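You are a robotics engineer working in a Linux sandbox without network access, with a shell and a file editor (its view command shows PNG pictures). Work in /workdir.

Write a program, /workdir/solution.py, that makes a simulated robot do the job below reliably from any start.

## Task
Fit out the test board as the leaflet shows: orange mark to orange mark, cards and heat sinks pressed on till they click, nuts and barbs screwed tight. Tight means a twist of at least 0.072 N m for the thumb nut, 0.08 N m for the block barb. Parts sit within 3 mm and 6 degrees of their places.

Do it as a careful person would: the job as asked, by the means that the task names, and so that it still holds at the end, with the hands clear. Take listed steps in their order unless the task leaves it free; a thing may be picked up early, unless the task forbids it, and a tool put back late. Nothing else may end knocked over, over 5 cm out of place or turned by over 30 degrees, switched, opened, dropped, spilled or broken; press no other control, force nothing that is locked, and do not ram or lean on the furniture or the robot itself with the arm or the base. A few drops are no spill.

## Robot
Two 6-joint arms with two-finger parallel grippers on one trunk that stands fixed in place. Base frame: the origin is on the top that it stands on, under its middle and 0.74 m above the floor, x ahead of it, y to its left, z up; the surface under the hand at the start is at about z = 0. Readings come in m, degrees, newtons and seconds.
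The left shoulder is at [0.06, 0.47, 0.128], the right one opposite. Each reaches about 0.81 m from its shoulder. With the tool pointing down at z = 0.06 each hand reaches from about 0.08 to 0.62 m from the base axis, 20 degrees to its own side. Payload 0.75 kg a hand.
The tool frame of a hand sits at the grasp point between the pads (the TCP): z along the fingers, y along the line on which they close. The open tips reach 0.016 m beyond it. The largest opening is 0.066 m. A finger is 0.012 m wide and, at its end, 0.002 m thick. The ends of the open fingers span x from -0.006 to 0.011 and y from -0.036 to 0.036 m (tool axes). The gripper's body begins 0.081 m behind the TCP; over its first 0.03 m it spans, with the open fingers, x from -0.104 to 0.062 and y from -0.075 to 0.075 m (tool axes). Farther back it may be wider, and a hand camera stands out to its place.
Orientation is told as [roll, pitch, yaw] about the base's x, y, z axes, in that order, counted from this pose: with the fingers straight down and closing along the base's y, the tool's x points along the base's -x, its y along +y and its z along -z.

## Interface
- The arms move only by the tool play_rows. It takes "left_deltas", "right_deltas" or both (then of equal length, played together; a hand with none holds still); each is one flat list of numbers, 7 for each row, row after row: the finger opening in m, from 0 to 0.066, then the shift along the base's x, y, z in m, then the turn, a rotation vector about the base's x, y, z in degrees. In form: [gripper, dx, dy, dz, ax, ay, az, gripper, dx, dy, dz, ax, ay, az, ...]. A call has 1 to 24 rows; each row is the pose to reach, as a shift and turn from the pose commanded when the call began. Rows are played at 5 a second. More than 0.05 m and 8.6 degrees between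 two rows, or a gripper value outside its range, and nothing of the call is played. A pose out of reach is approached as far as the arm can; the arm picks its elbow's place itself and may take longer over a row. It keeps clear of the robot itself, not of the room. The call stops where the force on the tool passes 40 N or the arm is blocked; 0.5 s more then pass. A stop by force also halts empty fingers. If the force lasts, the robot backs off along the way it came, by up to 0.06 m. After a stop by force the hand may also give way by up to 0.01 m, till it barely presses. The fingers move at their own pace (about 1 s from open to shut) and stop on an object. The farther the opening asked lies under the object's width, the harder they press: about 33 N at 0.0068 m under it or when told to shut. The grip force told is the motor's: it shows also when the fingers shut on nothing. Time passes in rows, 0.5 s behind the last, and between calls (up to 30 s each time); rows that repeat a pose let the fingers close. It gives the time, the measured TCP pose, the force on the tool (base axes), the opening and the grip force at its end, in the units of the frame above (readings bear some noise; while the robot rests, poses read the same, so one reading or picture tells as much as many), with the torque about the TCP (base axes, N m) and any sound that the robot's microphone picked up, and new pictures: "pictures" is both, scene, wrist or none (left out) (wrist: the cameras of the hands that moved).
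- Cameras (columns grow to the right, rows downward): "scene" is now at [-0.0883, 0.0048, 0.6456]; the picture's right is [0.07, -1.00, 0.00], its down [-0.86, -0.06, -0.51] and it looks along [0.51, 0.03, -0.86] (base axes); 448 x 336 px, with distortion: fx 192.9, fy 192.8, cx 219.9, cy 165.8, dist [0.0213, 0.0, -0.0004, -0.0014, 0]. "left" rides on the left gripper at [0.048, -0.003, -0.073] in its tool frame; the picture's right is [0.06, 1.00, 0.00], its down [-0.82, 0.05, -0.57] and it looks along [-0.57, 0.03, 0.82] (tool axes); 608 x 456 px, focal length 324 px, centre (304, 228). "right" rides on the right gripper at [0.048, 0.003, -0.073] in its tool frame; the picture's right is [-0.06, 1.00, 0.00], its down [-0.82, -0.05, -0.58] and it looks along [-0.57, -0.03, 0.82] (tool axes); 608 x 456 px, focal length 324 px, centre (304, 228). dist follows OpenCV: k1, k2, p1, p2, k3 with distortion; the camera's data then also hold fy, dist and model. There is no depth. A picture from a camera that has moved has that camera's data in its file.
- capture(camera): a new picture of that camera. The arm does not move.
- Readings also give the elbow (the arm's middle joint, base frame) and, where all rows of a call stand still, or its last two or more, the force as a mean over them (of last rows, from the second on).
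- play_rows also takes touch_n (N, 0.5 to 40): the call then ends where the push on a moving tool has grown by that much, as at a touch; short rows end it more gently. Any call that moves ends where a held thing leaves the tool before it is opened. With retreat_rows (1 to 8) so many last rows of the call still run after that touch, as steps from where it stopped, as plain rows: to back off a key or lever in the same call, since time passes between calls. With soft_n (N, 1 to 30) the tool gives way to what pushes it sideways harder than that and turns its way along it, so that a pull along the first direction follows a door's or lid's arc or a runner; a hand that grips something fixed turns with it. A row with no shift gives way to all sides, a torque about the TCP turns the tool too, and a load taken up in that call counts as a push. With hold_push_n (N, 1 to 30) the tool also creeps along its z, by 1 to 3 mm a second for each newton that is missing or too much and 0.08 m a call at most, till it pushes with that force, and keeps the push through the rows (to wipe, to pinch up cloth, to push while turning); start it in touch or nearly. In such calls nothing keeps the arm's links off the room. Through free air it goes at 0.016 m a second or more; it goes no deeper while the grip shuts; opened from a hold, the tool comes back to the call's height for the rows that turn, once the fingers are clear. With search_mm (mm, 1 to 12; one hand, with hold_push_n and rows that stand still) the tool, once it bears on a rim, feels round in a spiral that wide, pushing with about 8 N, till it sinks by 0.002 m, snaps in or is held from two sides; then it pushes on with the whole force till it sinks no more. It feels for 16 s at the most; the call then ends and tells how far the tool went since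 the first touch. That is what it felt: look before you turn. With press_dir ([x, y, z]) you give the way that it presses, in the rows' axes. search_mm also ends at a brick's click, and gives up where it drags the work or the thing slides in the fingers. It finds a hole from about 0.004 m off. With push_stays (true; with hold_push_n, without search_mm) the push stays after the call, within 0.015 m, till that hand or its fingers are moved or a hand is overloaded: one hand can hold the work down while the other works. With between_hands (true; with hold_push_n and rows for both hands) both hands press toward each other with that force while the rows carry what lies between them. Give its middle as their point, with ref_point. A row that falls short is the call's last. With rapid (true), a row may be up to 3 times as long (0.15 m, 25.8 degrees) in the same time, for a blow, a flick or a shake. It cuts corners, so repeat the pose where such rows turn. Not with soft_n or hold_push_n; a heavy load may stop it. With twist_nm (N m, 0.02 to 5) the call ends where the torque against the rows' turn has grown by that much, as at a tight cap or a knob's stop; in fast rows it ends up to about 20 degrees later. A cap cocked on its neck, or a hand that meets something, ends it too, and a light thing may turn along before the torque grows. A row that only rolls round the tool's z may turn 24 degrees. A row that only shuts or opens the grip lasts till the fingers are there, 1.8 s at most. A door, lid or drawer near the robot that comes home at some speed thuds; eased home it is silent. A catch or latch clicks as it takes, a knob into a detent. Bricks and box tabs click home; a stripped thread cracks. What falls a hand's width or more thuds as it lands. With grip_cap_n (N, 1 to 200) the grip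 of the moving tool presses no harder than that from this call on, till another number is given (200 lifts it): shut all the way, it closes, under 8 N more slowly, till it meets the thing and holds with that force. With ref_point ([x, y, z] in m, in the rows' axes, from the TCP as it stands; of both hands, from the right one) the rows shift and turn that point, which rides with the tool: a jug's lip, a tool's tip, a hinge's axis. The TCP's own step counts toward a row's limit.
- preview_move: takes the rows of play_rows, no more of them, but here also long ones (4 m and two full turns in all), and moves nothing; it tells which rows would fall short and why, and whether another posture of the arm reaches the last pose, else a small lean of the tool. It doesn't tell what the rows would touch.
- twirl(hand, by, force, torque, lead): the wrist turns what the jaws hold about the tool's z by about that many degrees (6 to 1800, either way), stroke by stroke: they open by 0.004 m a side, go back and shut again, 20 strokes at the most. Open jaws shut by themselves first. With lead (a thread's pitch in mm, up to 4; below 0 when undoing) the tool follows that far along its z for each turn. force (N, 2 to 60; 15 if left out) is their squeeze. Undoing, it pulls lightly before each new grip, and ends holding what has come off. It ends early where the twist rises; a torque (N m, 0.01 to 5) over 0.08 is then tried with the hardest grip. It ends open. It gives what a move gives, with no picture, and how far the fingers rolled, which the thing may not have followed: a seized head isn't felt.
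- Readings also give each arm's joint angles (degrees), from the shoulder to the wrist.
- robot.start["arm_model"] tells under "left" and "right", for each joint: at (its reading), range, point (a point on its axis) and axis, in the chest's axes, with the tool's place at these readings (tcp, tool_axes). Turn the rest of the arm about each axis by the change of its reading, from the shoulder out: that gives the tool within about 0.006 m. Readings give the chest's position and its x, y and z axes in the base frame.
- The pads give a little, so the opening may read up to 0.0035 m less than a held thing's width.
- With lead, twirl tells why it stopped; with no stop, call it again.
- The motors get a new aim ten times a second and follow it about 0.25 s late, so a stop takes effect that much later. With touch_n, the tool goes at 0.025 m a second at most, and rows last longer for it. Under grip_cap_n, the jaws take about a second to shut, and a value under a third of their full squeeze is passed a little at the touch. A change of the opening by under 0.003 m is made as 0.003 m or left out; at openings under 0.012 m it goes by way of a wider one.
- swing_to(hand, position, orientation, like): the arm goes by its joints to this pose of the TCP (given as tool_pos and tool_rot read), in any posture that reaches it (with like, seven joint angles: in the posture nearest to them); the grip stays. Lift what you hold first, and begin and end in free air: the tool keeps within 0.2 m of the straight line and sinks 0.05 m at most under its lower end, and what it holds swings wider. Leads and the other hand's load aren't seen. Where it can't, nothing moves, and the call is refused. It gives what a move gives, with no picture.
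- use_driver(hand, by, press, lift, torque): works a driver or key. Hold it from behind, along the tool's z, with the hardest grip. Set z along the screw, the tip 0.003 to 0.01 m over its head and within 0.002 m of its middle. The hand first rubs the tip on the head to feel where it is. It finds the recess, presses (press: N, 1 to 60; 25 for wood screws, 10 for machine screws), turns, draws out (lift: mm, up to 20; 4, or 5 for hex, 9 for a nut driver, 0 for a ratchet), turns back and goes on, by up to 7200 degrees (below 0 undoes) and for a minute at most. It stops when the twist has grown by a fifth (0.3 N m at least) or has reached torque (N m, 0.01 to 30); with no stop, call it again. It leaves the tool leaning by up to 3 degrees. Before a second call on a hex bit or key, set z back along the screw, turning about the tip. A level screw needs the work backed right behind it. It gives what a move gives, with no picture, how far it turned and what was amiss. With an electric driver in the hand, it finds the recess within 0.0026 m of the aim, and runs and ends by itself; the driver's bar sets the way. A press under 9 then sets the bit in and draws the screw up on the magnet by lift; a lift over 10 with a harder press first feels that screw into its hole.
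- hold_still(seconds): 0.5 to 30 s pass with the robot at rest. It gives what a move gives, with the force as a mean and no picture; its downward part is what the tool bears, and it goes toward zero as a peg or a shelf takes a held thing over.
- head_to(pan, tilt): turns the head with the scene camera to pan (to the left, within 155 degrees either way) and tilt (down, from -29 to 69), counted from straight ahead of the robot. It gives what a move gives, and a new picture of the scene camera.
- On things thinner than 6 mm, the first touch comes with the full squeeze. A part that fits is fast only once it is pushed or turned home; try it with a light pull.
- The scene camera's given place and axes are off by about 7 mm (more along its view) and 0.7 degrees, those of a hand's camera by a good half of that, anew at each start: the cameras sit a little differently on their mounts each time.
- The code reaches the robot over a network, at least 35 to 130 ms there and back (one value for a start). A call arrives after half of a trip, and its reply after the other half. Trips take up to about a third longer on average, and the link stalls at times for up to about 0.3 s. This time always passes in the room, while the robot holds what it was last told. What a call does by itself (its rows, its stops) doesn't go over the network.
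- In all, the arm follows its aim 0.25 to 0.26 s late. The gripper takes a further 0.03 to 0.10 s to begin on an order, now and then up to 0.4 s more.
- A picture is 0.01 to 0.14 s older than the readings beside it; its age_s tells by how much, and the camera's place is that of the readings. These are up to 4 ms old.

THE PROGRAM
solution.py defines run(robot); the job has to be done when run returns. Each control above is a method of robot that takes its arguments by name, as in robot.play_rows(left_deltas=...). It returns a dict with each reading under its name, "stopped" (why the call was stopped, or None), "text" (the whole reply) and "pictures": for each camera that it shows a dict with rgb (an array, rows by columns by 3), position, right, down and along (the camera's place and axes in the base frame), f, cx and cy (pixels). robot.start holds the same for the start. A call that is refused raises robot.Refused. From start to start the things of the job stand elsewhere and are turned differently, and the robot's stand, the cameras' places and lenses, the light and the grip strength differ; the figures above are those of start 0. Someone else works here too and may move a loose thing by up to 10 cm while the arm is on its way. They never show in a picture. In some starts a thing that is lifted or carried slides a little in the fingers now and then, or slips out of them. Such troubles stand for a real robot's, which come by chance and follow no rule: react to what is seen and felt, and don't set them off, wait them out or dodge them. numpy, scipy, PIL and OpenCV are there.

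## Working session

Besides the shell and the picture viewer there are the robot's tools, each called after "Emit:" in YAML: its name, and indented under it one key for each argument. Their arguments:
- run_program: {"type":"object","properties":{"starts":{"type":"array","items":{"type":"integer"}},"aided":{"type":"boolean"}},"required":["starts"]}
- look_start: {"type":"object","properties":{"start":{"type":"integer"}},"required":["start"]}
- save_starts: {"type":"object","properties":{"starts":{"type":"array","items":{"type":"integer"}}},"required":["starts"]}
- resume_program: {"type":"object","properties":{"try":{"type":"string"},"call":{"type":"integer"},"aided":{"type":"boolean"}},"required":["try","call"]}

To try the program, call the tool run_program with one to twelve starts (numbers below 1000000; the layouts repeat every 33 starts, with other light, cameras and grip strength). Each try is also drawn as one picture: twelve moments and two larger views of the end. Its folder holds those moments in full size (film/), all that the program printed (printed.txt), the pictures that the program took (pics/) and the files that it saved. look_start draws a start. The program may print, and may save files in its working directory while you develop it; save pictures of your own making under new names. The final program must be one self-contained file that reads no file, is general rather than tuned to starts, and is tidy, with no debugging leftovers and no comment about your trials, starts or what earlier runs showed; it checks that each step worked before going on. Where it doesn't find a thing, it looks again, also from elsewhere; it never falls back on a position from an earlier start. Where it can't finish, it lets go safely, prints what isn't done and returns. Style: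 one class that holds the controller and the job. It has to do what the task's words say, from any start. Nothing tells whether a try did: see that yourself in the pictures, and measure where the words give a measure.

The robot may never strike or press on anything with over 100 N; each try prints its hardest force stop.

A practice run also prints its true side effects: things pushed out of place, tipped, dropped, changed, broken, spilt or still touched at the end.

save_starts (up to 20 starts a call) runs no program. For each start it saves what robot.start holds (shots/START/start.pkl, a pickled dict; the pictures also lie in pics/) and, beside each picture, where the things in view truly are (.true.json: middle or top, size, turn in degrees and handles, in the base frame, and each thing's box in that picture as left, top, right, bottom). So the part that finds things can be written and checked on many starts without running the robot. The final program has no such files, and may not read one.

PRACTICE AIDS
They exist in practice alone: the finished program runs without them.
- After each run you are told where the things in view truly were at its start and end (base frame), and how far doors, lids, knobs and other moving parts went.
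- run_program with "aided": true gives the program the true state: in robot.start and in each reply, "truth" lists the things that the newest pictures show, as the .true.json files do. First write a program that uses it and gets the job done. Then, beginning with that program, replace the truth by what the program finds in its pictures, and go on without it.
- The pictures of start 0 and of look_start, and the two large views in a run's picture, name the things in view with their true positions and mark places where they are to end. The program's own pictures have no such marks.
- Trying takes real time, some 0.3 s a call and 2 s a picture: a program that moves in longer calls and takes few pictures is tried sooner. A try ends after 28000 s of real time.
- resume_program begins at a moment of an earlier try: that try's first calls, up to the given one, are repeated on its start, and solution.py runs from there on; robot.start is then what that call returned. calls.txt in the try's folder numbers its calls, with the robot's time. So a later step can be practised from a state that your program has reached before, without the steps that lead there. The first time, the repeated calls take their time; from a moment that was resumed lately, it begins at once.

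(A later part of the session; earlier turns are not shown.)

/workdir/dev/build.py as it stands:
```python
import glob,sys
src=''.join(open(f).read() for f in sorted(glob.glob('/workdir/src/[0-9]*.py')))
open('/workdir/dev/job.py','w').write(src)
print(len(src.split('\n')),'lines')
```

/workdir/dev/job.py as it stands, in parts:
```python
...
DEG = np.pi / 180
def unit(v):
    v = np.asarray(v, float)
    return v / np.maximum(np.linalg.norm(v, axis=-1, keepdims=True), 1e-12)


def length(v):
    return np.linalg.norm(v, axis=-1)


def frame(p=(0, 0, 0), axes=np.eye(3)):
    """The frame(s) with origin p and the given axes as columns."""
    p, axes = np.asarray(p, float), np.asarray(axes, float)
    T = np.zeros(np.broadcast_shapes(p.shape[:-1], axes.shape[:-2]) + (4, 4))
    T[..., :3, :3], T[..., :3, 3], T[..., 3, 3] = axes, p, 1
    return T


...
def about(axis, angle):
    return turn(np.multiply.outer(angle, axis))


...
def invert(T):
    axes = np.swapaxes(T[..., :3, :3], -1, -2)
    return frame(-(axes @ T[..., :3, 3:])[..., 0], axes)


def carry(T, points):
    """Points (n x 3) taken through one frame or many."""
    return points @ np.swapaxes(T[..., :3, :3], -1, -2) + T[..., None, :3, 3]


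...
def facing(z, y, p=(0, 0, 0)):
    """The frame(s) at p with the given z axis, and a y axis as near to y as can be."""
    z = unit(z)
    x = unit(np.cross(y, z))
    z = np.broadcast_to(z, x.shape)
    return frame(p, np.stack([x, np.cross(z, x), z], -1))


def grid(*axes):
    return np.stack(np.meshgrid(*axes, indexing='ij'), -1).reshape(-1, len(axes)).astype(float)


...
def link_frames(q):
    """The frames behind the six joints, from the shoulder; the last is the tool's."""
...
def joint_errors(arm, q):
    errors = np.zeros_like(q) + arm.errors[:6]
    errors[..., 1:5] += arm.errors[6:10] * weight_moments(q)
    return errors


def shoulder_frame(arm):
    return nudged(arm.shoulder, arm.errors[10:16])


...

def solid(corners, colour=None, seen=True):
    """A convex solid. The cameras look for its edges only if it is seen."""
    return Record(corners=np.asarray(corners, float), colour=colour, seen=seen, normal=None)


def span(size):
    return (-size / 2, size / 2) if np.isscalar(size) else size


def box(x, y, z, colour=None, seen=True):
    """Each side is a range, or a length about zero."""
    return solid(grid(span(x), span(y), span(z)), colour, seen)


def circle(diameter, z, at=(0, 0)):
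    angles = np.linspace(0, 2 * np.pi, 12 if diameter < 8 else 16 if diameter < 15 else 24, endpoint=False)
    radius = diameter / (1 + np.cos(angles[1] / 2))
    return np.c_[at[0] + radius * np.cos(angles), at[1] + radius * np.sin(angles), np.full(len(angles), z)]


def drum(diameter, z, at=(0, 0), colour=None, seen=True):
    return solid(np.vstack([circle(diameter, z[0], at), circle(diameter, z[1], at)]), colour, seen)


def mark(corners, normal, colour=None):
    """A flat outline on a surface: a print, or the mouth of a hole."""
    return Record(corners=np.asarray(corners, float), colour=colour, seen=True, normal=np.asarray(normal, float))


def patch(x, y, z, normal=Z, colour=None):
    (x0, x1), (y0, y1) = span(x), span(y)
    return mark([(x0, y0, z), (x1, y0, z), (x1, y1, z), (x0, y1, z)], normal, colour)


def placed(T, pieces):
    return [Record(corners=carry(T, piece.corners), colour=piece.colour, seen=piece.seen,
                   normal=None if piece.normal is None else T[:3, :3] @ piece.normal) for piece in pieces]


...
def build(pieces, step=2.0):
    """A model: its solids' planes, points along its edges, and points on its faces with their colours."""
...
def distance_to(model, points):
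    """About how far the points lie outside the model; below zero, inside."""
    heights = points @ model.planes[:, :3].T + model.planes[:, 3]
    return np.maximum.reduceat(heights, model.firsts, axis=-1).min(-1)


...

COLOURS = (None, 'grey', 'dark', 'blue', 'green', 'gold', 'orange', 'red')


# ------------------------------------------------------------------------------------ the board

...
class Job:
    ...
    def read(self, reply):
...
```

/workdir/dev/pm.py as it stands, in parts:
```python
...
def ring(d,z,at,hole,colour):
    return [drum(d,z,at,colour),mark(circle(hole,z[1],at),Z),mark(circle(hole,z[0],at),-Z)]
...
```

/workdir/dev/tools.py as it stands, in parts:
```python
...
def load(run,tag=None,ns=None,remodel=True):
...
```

View /workdir/v/a.png

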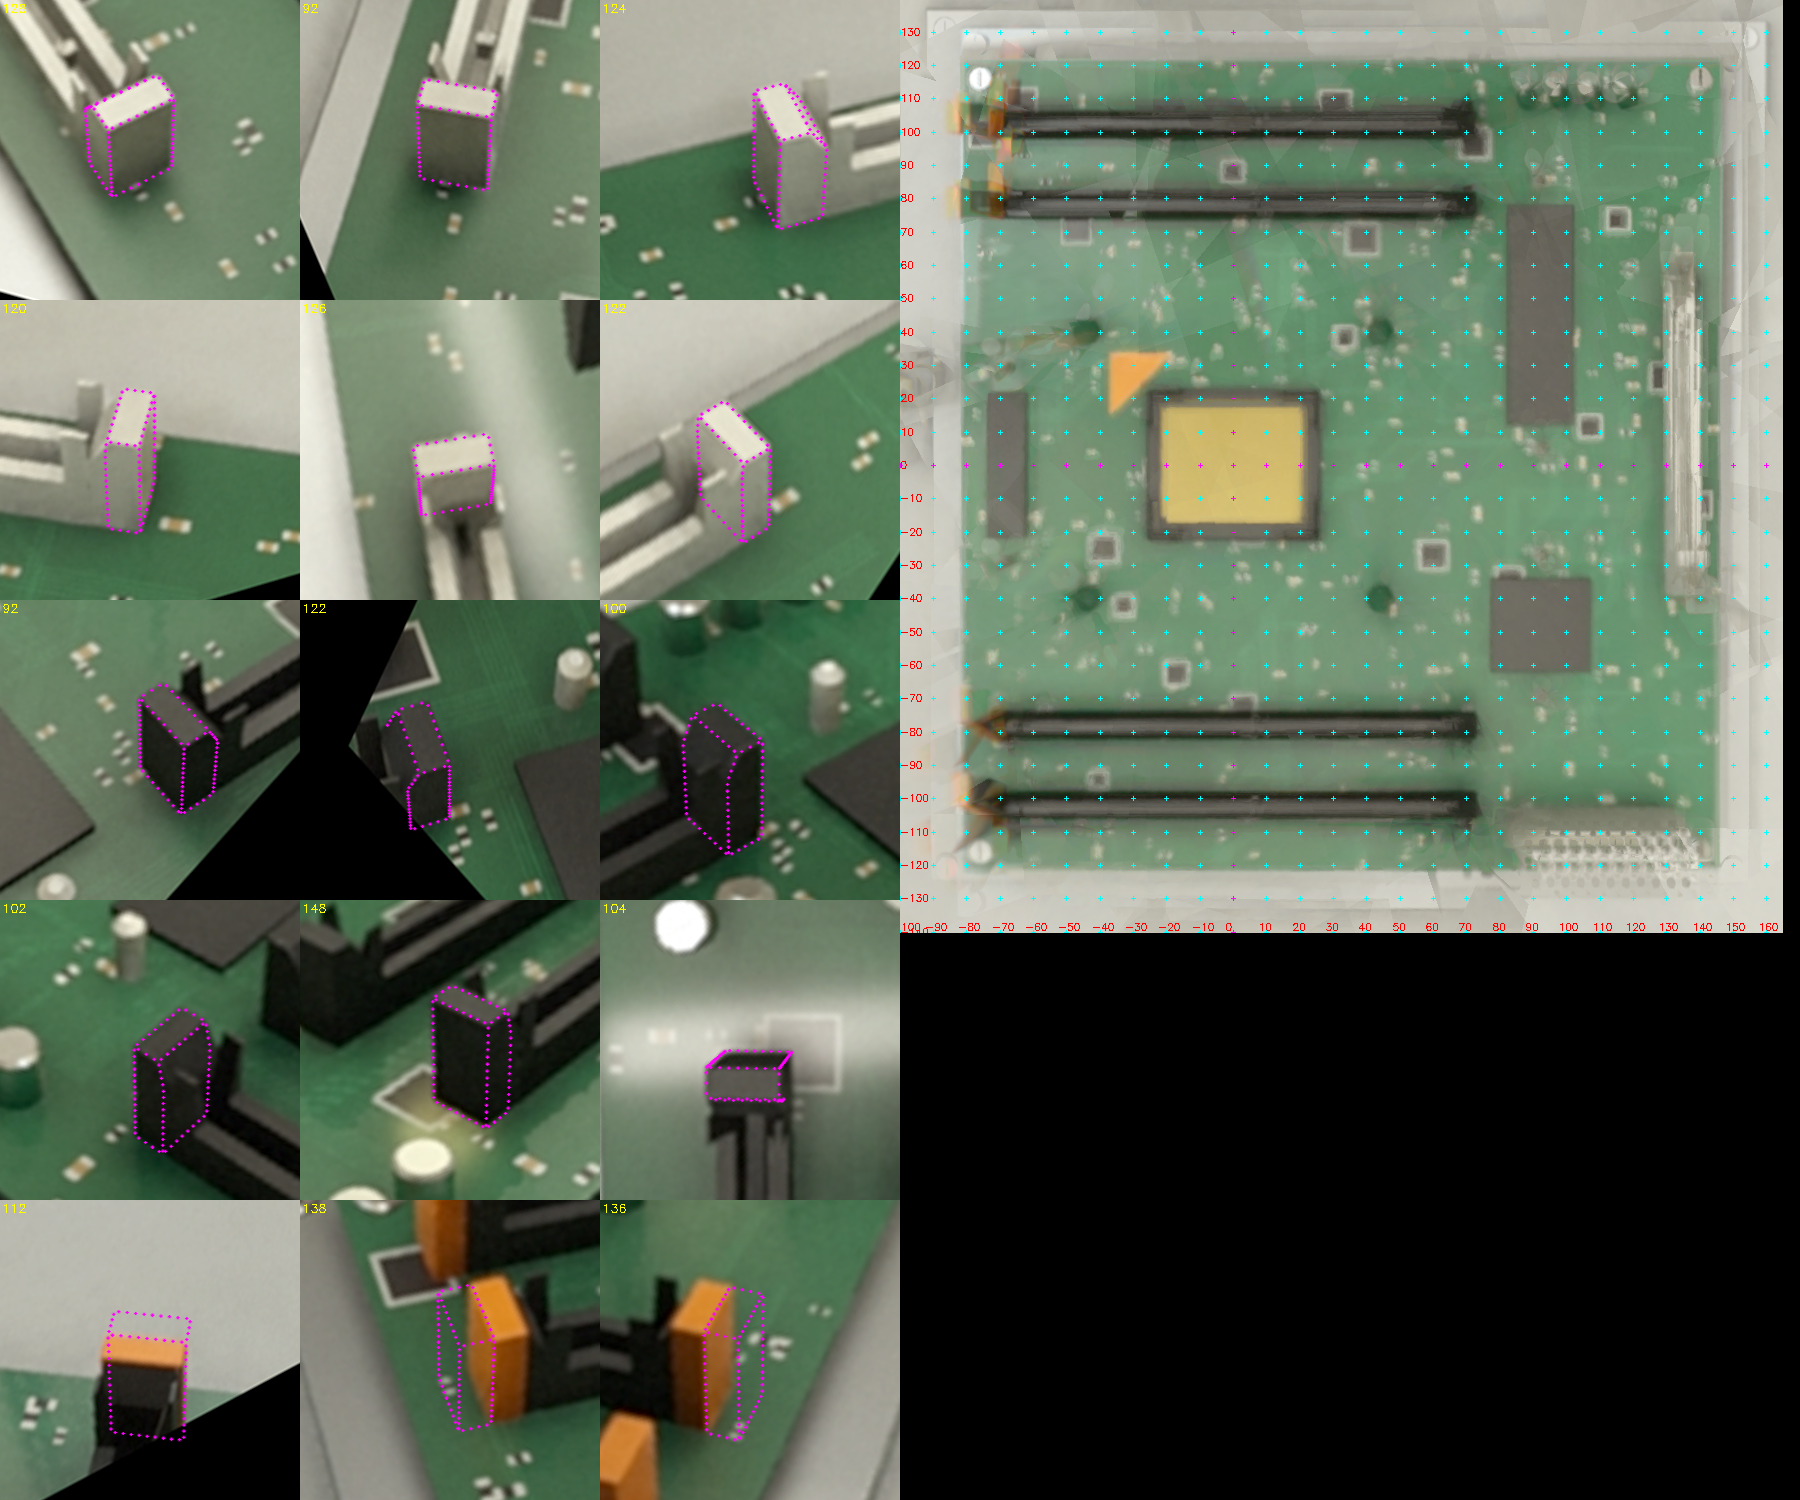

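```bash
cd /workdir && python3 - <<'E'
import numpy as np,re,textwrap,sys
sys.path.insert(0,'dev'); import job
P=job.PADS+(0.04,-0.2)
txt=textwrap.fill(' '.join('%.1f'%v for v in P.ravel()),118)
open('src/20_pads.py','w').write(f'''

# ------------------------------------------------------------------------------------ the board and the room

BOARD_TOP = 14.8
# x, y of the solder pads in the board's print; the cameras find their place by them.
PADS = np.array("""
{txt}
""".split(), float).reshape(-1, 2)
''')
p='src/15_solids.py'; s=open(p).read()
s=s.replace("\n\nCOLOURS = (None, 'grey', 'dark', 'blue', 'green', 'gold', 'orange', 'red')\n","")
s=s.replace("def solid(corners","COLOURS = (None, 'grey', 'dark', 'blue', 'green', 'gold', 'orange', 'red')\n\n\ndef solid(corners")
s=s.replace("def placed(T, pieces):","""def ring(diameter, hole, z, at=(0, 0), colour=None):
    return [drum(diameter, z, at, colour), mark(circle(hole, z[1], at), Z), mark(circle(hole, z[0], at), -Z)]


def rounded_box(x, y, z, radius, colour=None):
    middles = grid(span(x - 2 * radius), span(y - 2 * radius))
    return solid(np.vstack([circle(2 * radius, height, at) for at in middles for height in z]), colour)


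def placed(T, pieces):""")
open(p,'w').write(s)
E
cat > src/22_room.py <<'E'
STUDS, MEMORY_ROWS = grid((44, -44), (40, -40)), (78, -78, 102, -102)
POSTS = [(92, 85), (92, 5), (92, -27), (92, -69), (-68, 29), (-68, -29)]
RACK_ROWS = (187, 219, 251, 283)


def slot(half):
    """A card slot along x, with a tower at each end."""
    return [box(2 * half, 8.4, (14, 21.7)), box((-half, 9 - half), 8.4, (14, 29.7)),
            box((half - 9, half), 8.4, (14, 29.7))]


def trough(outer, inner, floor, top):
    """A block with a groove; outer and inner are each a range in x and one in y."""
    (x0, x1), (y0, y1), (a0, a1), (b0, b1) = *outer, *inner
    return [box(*outer, (0, floor), seen=False), box((x0, a0), (y0, y1), (0, top)), box((a1, x1), (y0, y1), (0, top)),
            box((x0, x1), (y0, b0), (0, top)), box((x0, x1), (b1, y1), (0, top))]


BOARD = build([
    box((-92, 156), 268, (0, 5)), box((-82, 146), 244, (5, BOARD_TOP)), box(51.4, 44, (14, 17.8)),
    box((82, 102), (12, 78), (14, 16.5)), box((77, 107), (-63, -33), (14, 16.5)), box((-74, -62), 44, (14, 16.5)),
    box((82, 122), (107, 118), (14, 27)), box((82, 136), (-119, -106), (14, 29)),
    *[drum(4, (14, 23.5), at) for at in POSTS], *[drum(8, (14, 26.8), at) for at in STUDS],
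    *[drum(4, (14, 53.7), at) for at in STUDS], *placed(frame((134, 10, 0)) @ about(Z, np.pi / 2), slot(48.8)),
    *[piece for y in MEMORY_ROWS for piece in placed(frame(y * Y), slot(73))]], 3)
STORES = build([
    *[piece for y in RACK_ROWS for piece in trough(((-88, 72), (y - 16, y + 16)), ((-76, 60), (y - 4, y + 4)), 4, 18)],
    *trough(((105, 149), (172, 348)), ((116, 134), (184, 336)), 4, 28),
    box((-85, 59), (-348, -172), (0, 4)), box((-73, -49), (-221, -195), (0, 14)),
    *[drum(3.4, (0, 10), at) for at in grid((-13, 27), (-197, -239, -281, -323))],
    *[piece for y in (-272, -318) for piece in ring(22, 14.2, (0, 10), (-58, y))]], 3)
ROOM = build([box((-460, 440), (604, 640), (0, 3000)), box((425, 440), (-760, 640), (0, 3000)),
              box((-88, 160), (-760, -450), (0, 22)), box((-75, 145), (-760, -470), (0, 105)),
              box((215, 440), (-760, -580), (0, 280))], 200)
MAST = build([drum(96, (0, 50)), drum(80, (0, 110)), drum(60, (0, 900))], 200)
ARM_FOOT = build([drum(212, (-128, -116)), drum(136, (-128, -40)), box((-195, 0), 115, (-128, -55))], 200)
# The leaflet may stand anywhere in here until it has been seen.
LEAFLET_ROOM = build([solid(np.vstack([grid((205, 440), (-250, 310), [0]), grid((398, 440), (-250, 310), [275])]))], 200)
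TABLE = np.array([(-360, -440), (415, 595)])
MAP_CORNER, MAP_SHAPE = np.array([-460, -760]), (900, 1400)
MARGINS = (0.8, 3, 7, 14, 24)

# ------------------------------------------------------------------------------------ the hands

TIP, PAD_MIDDLE = 16.0, 3.2


def finger(side):
    """One finger with its inner face at y = 0. The marks are the lines of its outline that the camera sees."""
    body = np.array([(-1.7, 0, TIP), (8.2, 0, TIP), (-1.7, 1.8, TIP), (8.2, 1.8, TIP), (15.3, 13, -15), (-10, 13, -15),
                     (-22, 0, -57), (26, 0, -57), (-22, 26, -57), (26, 26, -57), *grid((-22, 26), (0, 26), [-74])])
    lines = np.array([(body[3], body[4]), (body[1], body[0]), (body[0], (-13.3, 2.8, -30))])
    flip, toward = np.array([1, side, 1]), unit((48, 0, -73))
    return build([solid(body * flip, seen=False)], 2), build(
        [box(1, 1, (-300, -299), seen=False), *[mark(line * flip, toward) for line in lines]], 2)


def outline_points(model, spacing):
    """Points all over a model, about that far apart."""
    dense = build([solid(piece.corners) for piece in model.pieces if piece.normal is None], spacing / 2)
    points = np.vstack([dense.edges[:, :3], dense.skin[:, :3]])
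    return np.vstack([model.corners, points[np.unique(np.floor(points / spacing), axis=0, return_index=True)[1]]])


FINGERS, FINGER_LINES = ({side: finger(side)[k] for side in (-1, 1)} for k in (0, 1))
PALM = build([box(44, 152, (-99, -73)), box((-104, 25), 50, (-137, -96)), box((20, 66), 44, (-112, -66)),
              box(64, 64, (-225, -130))], 200)
UPPER = build([box(44, 56, (110, 270)), box((-25, 85), 96, (255, 325))], 200)
FORE = build([box(50, 96, (-25, 90)), box(56, 64, (90, 325))], 200)
FINGER_POINTS = np.vstack([points[(points[:, 2] <= high) & (points[:, 2] > low)] for points, high, low in (
    (outline_points(FINGERS[1], 3.5), TIP, 6), (outline_points(FINGERS[1], 8), 6, -25),
    (outline_points(FINGERS[1], 16), -25, -80))])
PALM_POINTS, UPPER_POINTS, FORE_POINTS = outline_points(PALM, 26), outline_points(UPPER, 70), outline_points(FORE, 70)


def hand_points(opening):
    """Points on the hand, and for each the least margin (a place in MARGINS) that it keeps."""
    one = FINGER_POINTS + opening / 2 * Y
    points = np.vstack([one, one * (1, -1, 1), PALM_POINTS])
    return points, (points[:, 2] < 6).astype(int) + (points[:, 2] < -40)


def hand_bodies(tool, opening):
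    return [(FINGERS[side], tool @ frame(side * opening / 2 * Y)) for side in (-1, 1)] + [(PALM, tool)]


def touching(points, margin, bodies):
    """Which points come nearer to one of the bodies (a model and its frame) than the margin."""
    hit, margin = np.zeros(points.shape[:-1], bool), np.broadcast_to(margin, points.shape[:-1])
    for model, T in bodies:
        corners = carry(T, model.corners)
        near = ((points > corners.min(0) - MARGINS[-1]) & (points < corners.max(0) + MARGINS[-1])).all(-1)
        if near.any():
            hit[near] |= distance_to(model, carry(invert(T), points[near])) < margin[near]
    return hit


def heap(heights, model, T):
    """Raises a height map (1 mm cells, heights in 0.1 mm) to the top of a model."""
    normals = model.planes[:, :3] @ T[:3, :3].T
    planes = np.float32(np.c_[normals, model.planes[:, 3] - normals @ T[:3, 3] - 0.2])
    solids = [piece for piece in model.pieces if piece.normal is None]
    for piece, own in zip(solids, np.split(planes, model.firsts[1:])):
        corners = carry(T, piece.corners)[:, :2] - MAP_CORNER
        low, high = np.clip([corners.min(0), corners.max(0) + 2], 0, MAP_SHAPE).astype(int)
        x, y = (np.arange(low[k], high[k], dtype=np.float32) + MAP_CORNER[k] for k in (0, 1))
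        top, bottom = np.full((2, len(x), len(y)), [[[3000]], [[-1000]]], np.float32)
        for a, b, c, d in own:
            level = -(a * x[:, None] + b * y + d) / (c if abs(c) > 1e-5 else 1e-5)
            top, bottom = (np.minimum(top, level), bottom) if c > -1e-5 else (top, np.maximum(bottom, level))
        window = heights[low[0]:high[0], low[1]:high[1]]
        window[:] = np.maximum(window, np.where(top >= bottom, 10 * top - 2, 0))


def cell_of(points):
    i = np.clip(points[..., 0] + np.float32(0.5 - MAP_CORNER[0]), 0, MAP_SHAPE[0] - 1).astype(np.int32)
    j = np.clip(points[..., 1] + np.float32(0.5 - MAP_CORNER[1]), 0, MAP_SHAPE[1] - 1).astype(np.int32)
    return i * MAP_SHAPE[1] + j


def height_at(heights, points):
    return heights.take(cell_of(points)) / 10


def with_margins(heights):
    """The height map grown by each of the margins."""
    sizes = [2 * round(0.85 * margin) + 1 for margin in MARGINS]
    return np.stack([cv2.dilate(heights, np.ones((size, size), np.uint8)) + np.int16(10 * margin)
                     for size, margin in zip(sizes, MARGINS)])
E
cat > src/24_parts.py <<'E'


# ------------------------------------------------------------------------------------ the parts

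UPRIGHT, UPSIDE_DOWN = np.eye(4), about(Y, np.pi)
ON_SIDE, ON_OTHER_SIDE = about(Y, np.pi / 2), about(Y, -np.pi / 2)
LEANS = (30, 38, 45, 52, 60, 90)


def jaws(spot, across, width, depth, leans=(0,), inward=-Z, fits=0, cost=0.0, off=PAD_MIDDLE):
    """Grasps that close across a spot of a part, with the tips reaching that deep beyond it.

    The hand comes from inward, leaning about the closing line by each of the leans (degrees), to either side
    and with its camera on either side. A grasp that leans by no more than fits serves for fitting the part."""
    return [Record(tool=facing(about(unit(across), lean * DEG)[:3, :3] @ inward, flip * np.asarray(across), spot)
                   @ frame((-off, 0, depth - TIP)), width=width, fits=abs(lean) <= fits, cost=cost + abs(lean) / 90)
            for lean in {sign * lean for lean in leans for sign in (1, -1)} for flip in (1, -1)]


def spun(grasps):
    """The grasps at each twelfth of a half turn about a round part's axis."""
    return [Record(**{**vars(grasp), 'tool': about(Z, k * np.pi / 12) @ grasp.tool})
            for grasp in grasps for k in range(12)]


def kind(name, pieces, grasps, seats, rests, folds=2, entry=8.0, **traits):
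    """A kind of part, described as it sits on the board with its foot at the origin; its frame lies at its middle.

    folds: how often it looks alike in a turn about z (0: round). entry: how far it sinks from first touch to seat."""
    corners = np.vstack([piece.corners for piece in pieces])
    middle = frame((corners.min(0) + corners.max(0)) / 2)
    model = build(placed(invert(middle), pieces), float(np.clip(length(np.ptp(corners, axis=0)) / 40, 1, 3)))
    columns = {key: np.array([getattr(grasp, key) for grasp in grasps]) for key in ('tool', 'width', 'fits', 'cost')}
    return Record(name=name, model=model, seats=frame(np.array(seats, float)) @ middle, rests=np.array(rests),
                  folds=folds, entry=entry, foot=-middle[:3, 3], radius=length(model.corners).max(),
                  grasps=invert(middle) @ columns.pop('tool'), **columns, **traits)


def heat_sink(name, width, long, height, fins, colour, seat):
    ears = [piece for y in (-1, 1) for piece in ring(11, 4.6, (0, 2.7), (0, y * (long / 2 + 5)), colour)]
    pieces = [box(width, long, (0, 2.8), colour), *ears, *[
        box((x - 0.75, x + 0.75), long, (2, height), colour) for x in np.linspace(-1, 1, fins) * (width - 1.5) / 2]]
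    grasps = jaws((0, 0, height / 2), X, width, height / 2 - 3, (0, 15, 30), fits=30)
    grasps += jaws((0, 0, height / 2), X, width, 4, (45, 135, 180), fits=-1, cost=1)
    if long < 60:
        grasps += jaws((0, 0, height / 2 + 2), Y, long, 3.5, (0, *LEANS), fits=-1, cost=0.5)
    grasps += [grasp for x in (-1, 1) for grasp in jaws((0, 0, height / 2), Z, height, 4, (0, 30), x * X, -1, 2)]
    return kind(name, pieces, grasps, [seat], [UPRIGHT, ON_SIDE, UPSIDE_DOWN], way='press', push=25)


def processor():
    pieces = [box(45, 37.5, (0, 1.1), 'green'), box(38.5, 32.2, (0.5, 4.1), 'grey'),
              mark([(-18.5, 15.4, 4.1), (-5.8, 15.4, 4.1), (-18.5, 2.7, 4.1)], Z, 'orange')]
    grasps = [grasp for across, width, cost in ((Y, 37.5, 0), (X, 45, 0.3)) for below in (0.8, -0.2)
              for grasp in jaws((0, 0, 0), across, width, below, (0,), cost=cost + 0.8 - below)]
    grasps += jaws((0, 0, 1.6), Y, 32.2, 0, cost=2) + jaws((0, 0, 1.6), X, 38.5, 0, cost=2)
    grasps += jaws((0, 0, 1), Y, 37.5, 0, (180,), cost=1)
    return kind('processor', pieces, grasps, [(0, 0, 17.8)], [UPRIGHT, UPSIDE_DOWN], folds=1, entry=2.5, way='lay')


def water_block():
    pieces = [rounded_box(52.2, 70.4, (5, 20), 3, 'grey'), box(52, 70, (0, 5.1), 'orange'),
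              patch(42, 8, 20.9, colour='blue')]
    for y in (-22, 22):
        pieces += ring(20.7, 11.4, (19, 27.6), (0, y))[:2]
    for x, y in STUDS:
        pieces += ring(14, 5.1, (4.9, 7.5), (x, y), 'grey')
        pieces += placed(about(Z, np.arctan2(y, x)), [box((20, 54), 9.2, (4.9, 7.5), 'grey')])
    grasps = jaws((0, 0, 13), X, 52.2, 7, (0, 15, 30), fits=30) + jaws((0, 0, 10), X, 52.2, 4, (180,), cost=1)
    return kind('water block', pieces, grasps, [(0, 0, 21.9)], [UPRIGHT, UPSIDE_DOWN], entry=27, way='lay')


def round_grasps(width, height, depth, fits):
    """Along the axis, centred for twirling, and aslant or crosswise for standing the part up."""
    return spun(jaws((0, 0, height), Y, width, depth, (0,), off=0)
                + jaws((0, 0, height), Y, width, 3.5, (20, *LEANS, 135, 180), fits=fits, cost=0.5))


def spring():
    pieces = [*ring(12, 5, (16.8, 18), colour='grey')[:2], *ring(12, 5, (0, 1.2), colour='grey')[::2],
              drum(10.3, (0.5, 17.5), colour='grey')]
    return kind('mounting spring', pieces, round_grasps(12, 9, 5, 20), [(x, y, 29.4) for x, y in STUDS],
                [UPRIGHT, ON_SIDE], folds=0, entry=24.5, way='lay')


def thumb_nut():
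    pieces = [*ring(17.6, 4.8, (5, 16), colour='grey')[:2], *ring(11.6, 4.8, (0, 5.1), colour='grey')[::2]]
    return kind('thumb nut', pieces, round_grasps(17.6, 10.5, 7.5, 0), [(x, y, 45) for x, y in STUDS],
                [UPRIGHT, ON_SIDE, UPSIDE_DOWN], folds=0, entry=9, way='screw', pitch=0.7, torque=0.072)


def barb():
    pieces = [drum(12.6, (0, 5.5), colour='gold'), drum(20, (4.7, 15.8), colour='gold'),
              solid(np.vstack([circle(12.6, 15), circle(12.6, 24.5), circle(10.2, 29)]), 'gold'),
              mark(circle(9.2, 29), Z), mark(circle(9.6, 0), -Z)]
    return kind('block barb', pieces, round_grasps(20, 10.2, 3.5, 0), [(0, y, 44.8) for y in (22, -22)],
                [UPRIGHT, ON_SIDE], folds=0, entry=5, way='screw', pitch=1.3, torque=0.08)


def memory_stick():
    pieces = [box((-46, 63), 6.6, (7, 36), 'grey'), box((-63, -46.1), 6.8, (7, 36), 'orange'),
              box(133.4, 1.3, (0, 31), 'dark'), *[patch((x - 0.8, x + 0.8), 6.6, 36) for x in np.linspace(-36, 53, 10)]]
    grasps = [grasp for x in (0, -20, 20) for grasp in jaws((x, 0, 28), Y, 6.8, 7, (0, 15, 30), fits=30, cost=abs(x) / 15)]
    grasps += [grasp for x in (-52, 52) for grasp in jaws((x, 0, 27), Y, 6.8, 6, (0, 25, 50, 90), fits=-1, cost=0.5)]
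    grasps += [grasp for x in (-40, 0, 40) for y in (-1, 1) for grasp in jaws((x, 0, 18), Z, 36, 2, (0,), y * Y, -1, 1)]
    return kind('memory stick', pieces, grasps, [(0, y, 16) for y in MEMORY_ROWS],
                [about(X, np.pi / 2), about(X, -np.pi / 2)], folds=1, entry=14, way='press', push=30)


def graphics_card():
    face = frame((0, 0, 39.3), np.array([Y, -Z, -X]).T)
    fans = [mark(circle(size, 15.7, (y, 0)), Z, colour) for y in (-34, 34) for size, colour in ((42, 'dark'), (14, None))]
    pieces = [box(1.6, 150, (13.9, 64), 'dark'), box(1.6, 85, (7.9, 14.4), 'dark'), box(1.6, 85, (0, 8), 'gold'),
              *placed(face, [rounded_box(141.6, 49.2, (0.7, 15.7), 2, 'red'), *fans])]
    grasps = [grasp for y in (0, -20, 20)
              for grasp in jaws((-7.45, y, 54), X, 16.5, 9, (0, 15, 30), fits=30, cost=abs(y) / 15)]
    grasps += [grasp for y in (-55, 55) for grasp in jaws((-7.45, y, 50), X, 16.5, 9, (0, 45, 90), fits=-1, cost=1)]
    grasps += [grasp for y in (-53, 53) for x in (-1, 1)
               for grasp in jaws((-7.45, y, 39), Z, 50, 6, (0, 20), x * X, -1, 1)]
    return kind('graphics card', pieces, grasps, [(134, 10, 16)], [ON_OTHER_SIDE, ON_SIDE], folds=1, entry=14,
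                way='press', push=30)


# In the leaflet's order.
KINDS = [processor(), heat_sink('long heat sink', 22, 70, 13, 6, 'grey', (92, 45, 16.5)),
         heat_sink('square heat sink', 32, 32, 15, 9, 'gold', (92, -48, 16.5)),
         heat_sink('narrow heat sink', 14, 48, 20, 4, 'blue', (-68, 0, 16.5)),
         water_block(), spring(), thumb_nut(), barb(), memory_stick(), graphics_card()]
LEAFLET = build([solid(np.vstack([grid((-96, 96), (-210, 210), [-132]), grid([93], (-210, 210), [133])]), 'grey')], 6)
E
python3 dev/build.py; cd dev; python3 - <<'E'
import time; t=time.time()
from job import *
print(time.time()-t)
print(len(FINGER_POINTS),len(PALM_POINTS),len(UPPER_POINTS),len(FORE_POINTS))
for k in KINDS: print(k.name,len(k.grasps),k.fits.sum(),len(k.model.edges),len(k.model.planes))
H=np.zeros(MAP_SHAPE,np.int16); t=time.time()
for m in (BOARD,STORES,ROOM,LEAFLET_ROOM): heap(H,m,np.eye(4))
print(time.time()-t); t=time.time(); M=with_margins(H); print(time.time()-t)
E
grep -n -i "leant\|reach" /workdir/runs/011_start*/out.txt | cut -c1-260
```

```text
1114 lines
1.7264232635498047
96 147 36 40
processor 16 12 366 12
long heat sink 34 10 706 78
square heat sink 60 10 918 96
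narrow heat sink 60 10 582 66
water block 14 10 880 172
mounting spring 456 72 424 54
thumb nut 456 24 496 44
block barb 456 24 840 78
memory stick 70 30 412 18
graphics card 74 30 590 36
0.01445770263671875
0.007128238677978516
/workdir/runs/011_start0/out.txt:12:  149 play_rows 163.5 the left upper arm leant on something, up to 82 N|hardest press of base, trunk or arm so far: 66 N|stops so far: 1|stopped in row 11 (left hand): the arm was blocked (upper arm on something outside); th
/workdir/runs/011_start0/out.txt:13:  151 play_rows 166.1 the left upper arm leant on something, up to 13 N|hardest press of base, trunk or arm so far: 66 N|stops so far: 1
/workdir/runs/011_start33/out.txt:3:  46 play_rows 55.6 right hand out of reach, approached as far as the arm can: row 12 (row 12: the arm is stretched; short by 0.005 m and 4.0 degrees)
/workdir/runs/011_start4/out.txt:3:  46 play_rows 56.4 right hand out of reach, approached as far as the arm can: row 11 (row 11: the arm is stretched; short by 0.005 m and 5.0 degrees)
/workdir/runs/011_start4/out.txt:18:  170 play_rows 201.6 the left forearm leant on something, up to 32 N|stops so far: 1|stopped in row 6 (left hand): the arm was blocked; the commanded pose is now the measured one
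/workdir/runs/011_start4/out.txt:19:  172 play_rows 202.6 the left forearm leant on something, up to 39 N|stops so far: 2|stopped in row 2 (left hand): the arm was blocked; the commanded pose is now the measured one
/workdir/runs/011_start4/out.txt:25:  182 play_rows 213.6 the left forearm leant on something, up to 29 N|stops so far: 3|stopped in row 4 (left hand): the arm was blocked (forearm on something outside); the commanded pose is now the measured one
```

```bash
cd /workdir/dev && cat > t2.py <<'E'
from tools import *
for run,ns in (('011_start0',(149,151)),('011_start4',(170,172,182))):
    V,st=load(run,'none'); a=Record(**st.arms[0]); a.errors=np.insert(a.errors,16,0) if len(a.errors)==22 else a.errors
    for m in st.moves:
        if m[1]!='left': continue
        Q=np.vstack([m[5],m[4]]); L=shoulder_frame(a)@link_frames(Q+joint_errors(a,Q))
        u,f=carry(L[:,1],UPPER.corners)[...,1].max(1),carry(L[:,2],FORE.corners)[...,1].max(1)
        if m[0] in ns or max(u.max(),f.max())>600: print(run,m[0],m[0] in ns,'end',u[0].round(),f[0].round(),'rows max',u.max().round(),f.max().round(),(m[5]/DEG).round())
E
python3 t2.py
```

```text
011_start0 149 True end 650.0 604.0 rows max 672.0 628.0 [-66. -34. 150.  23.  39. -64.]
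011_start0 151 True end 548.0 514.0 rows max 639.0 593.0 [-39. -14. 134. -16.  57. -97.]
011_start4 170 True end 516.0 644.0 rows max 534.0 664.0 [  35.   -6.  132.  -39.   76. -142.]
011_start4 172 True end 521.0 645.0 rows max 605.0 723.0 [  34.   -4.  130.  -39.   78. -142.]
011_start4 174 False end 492.0 539.0 rows max 512.0 624.0 [  14.  -16.  131.  -17.   61. -101.]
011_start4 182 True end 494.0 644.0 rows max 520.0 682.0 [ 40. -14. 135. -24.  81. 117.]
011_start4 184 False end 492.0 494.0 rows max 494.0 619.0 [  3. -11. 137.   4.  69. 149.]
011_start4 186 False end 555.0 631.0 rows max 555.0 633.0 [ 24.  15. 118. -12.  89. 158.]
011_start4 188 False end 506.0 490.0 rows max 542.0 631.0 [-17.  -6. 137.  18.  74. 164.]
```

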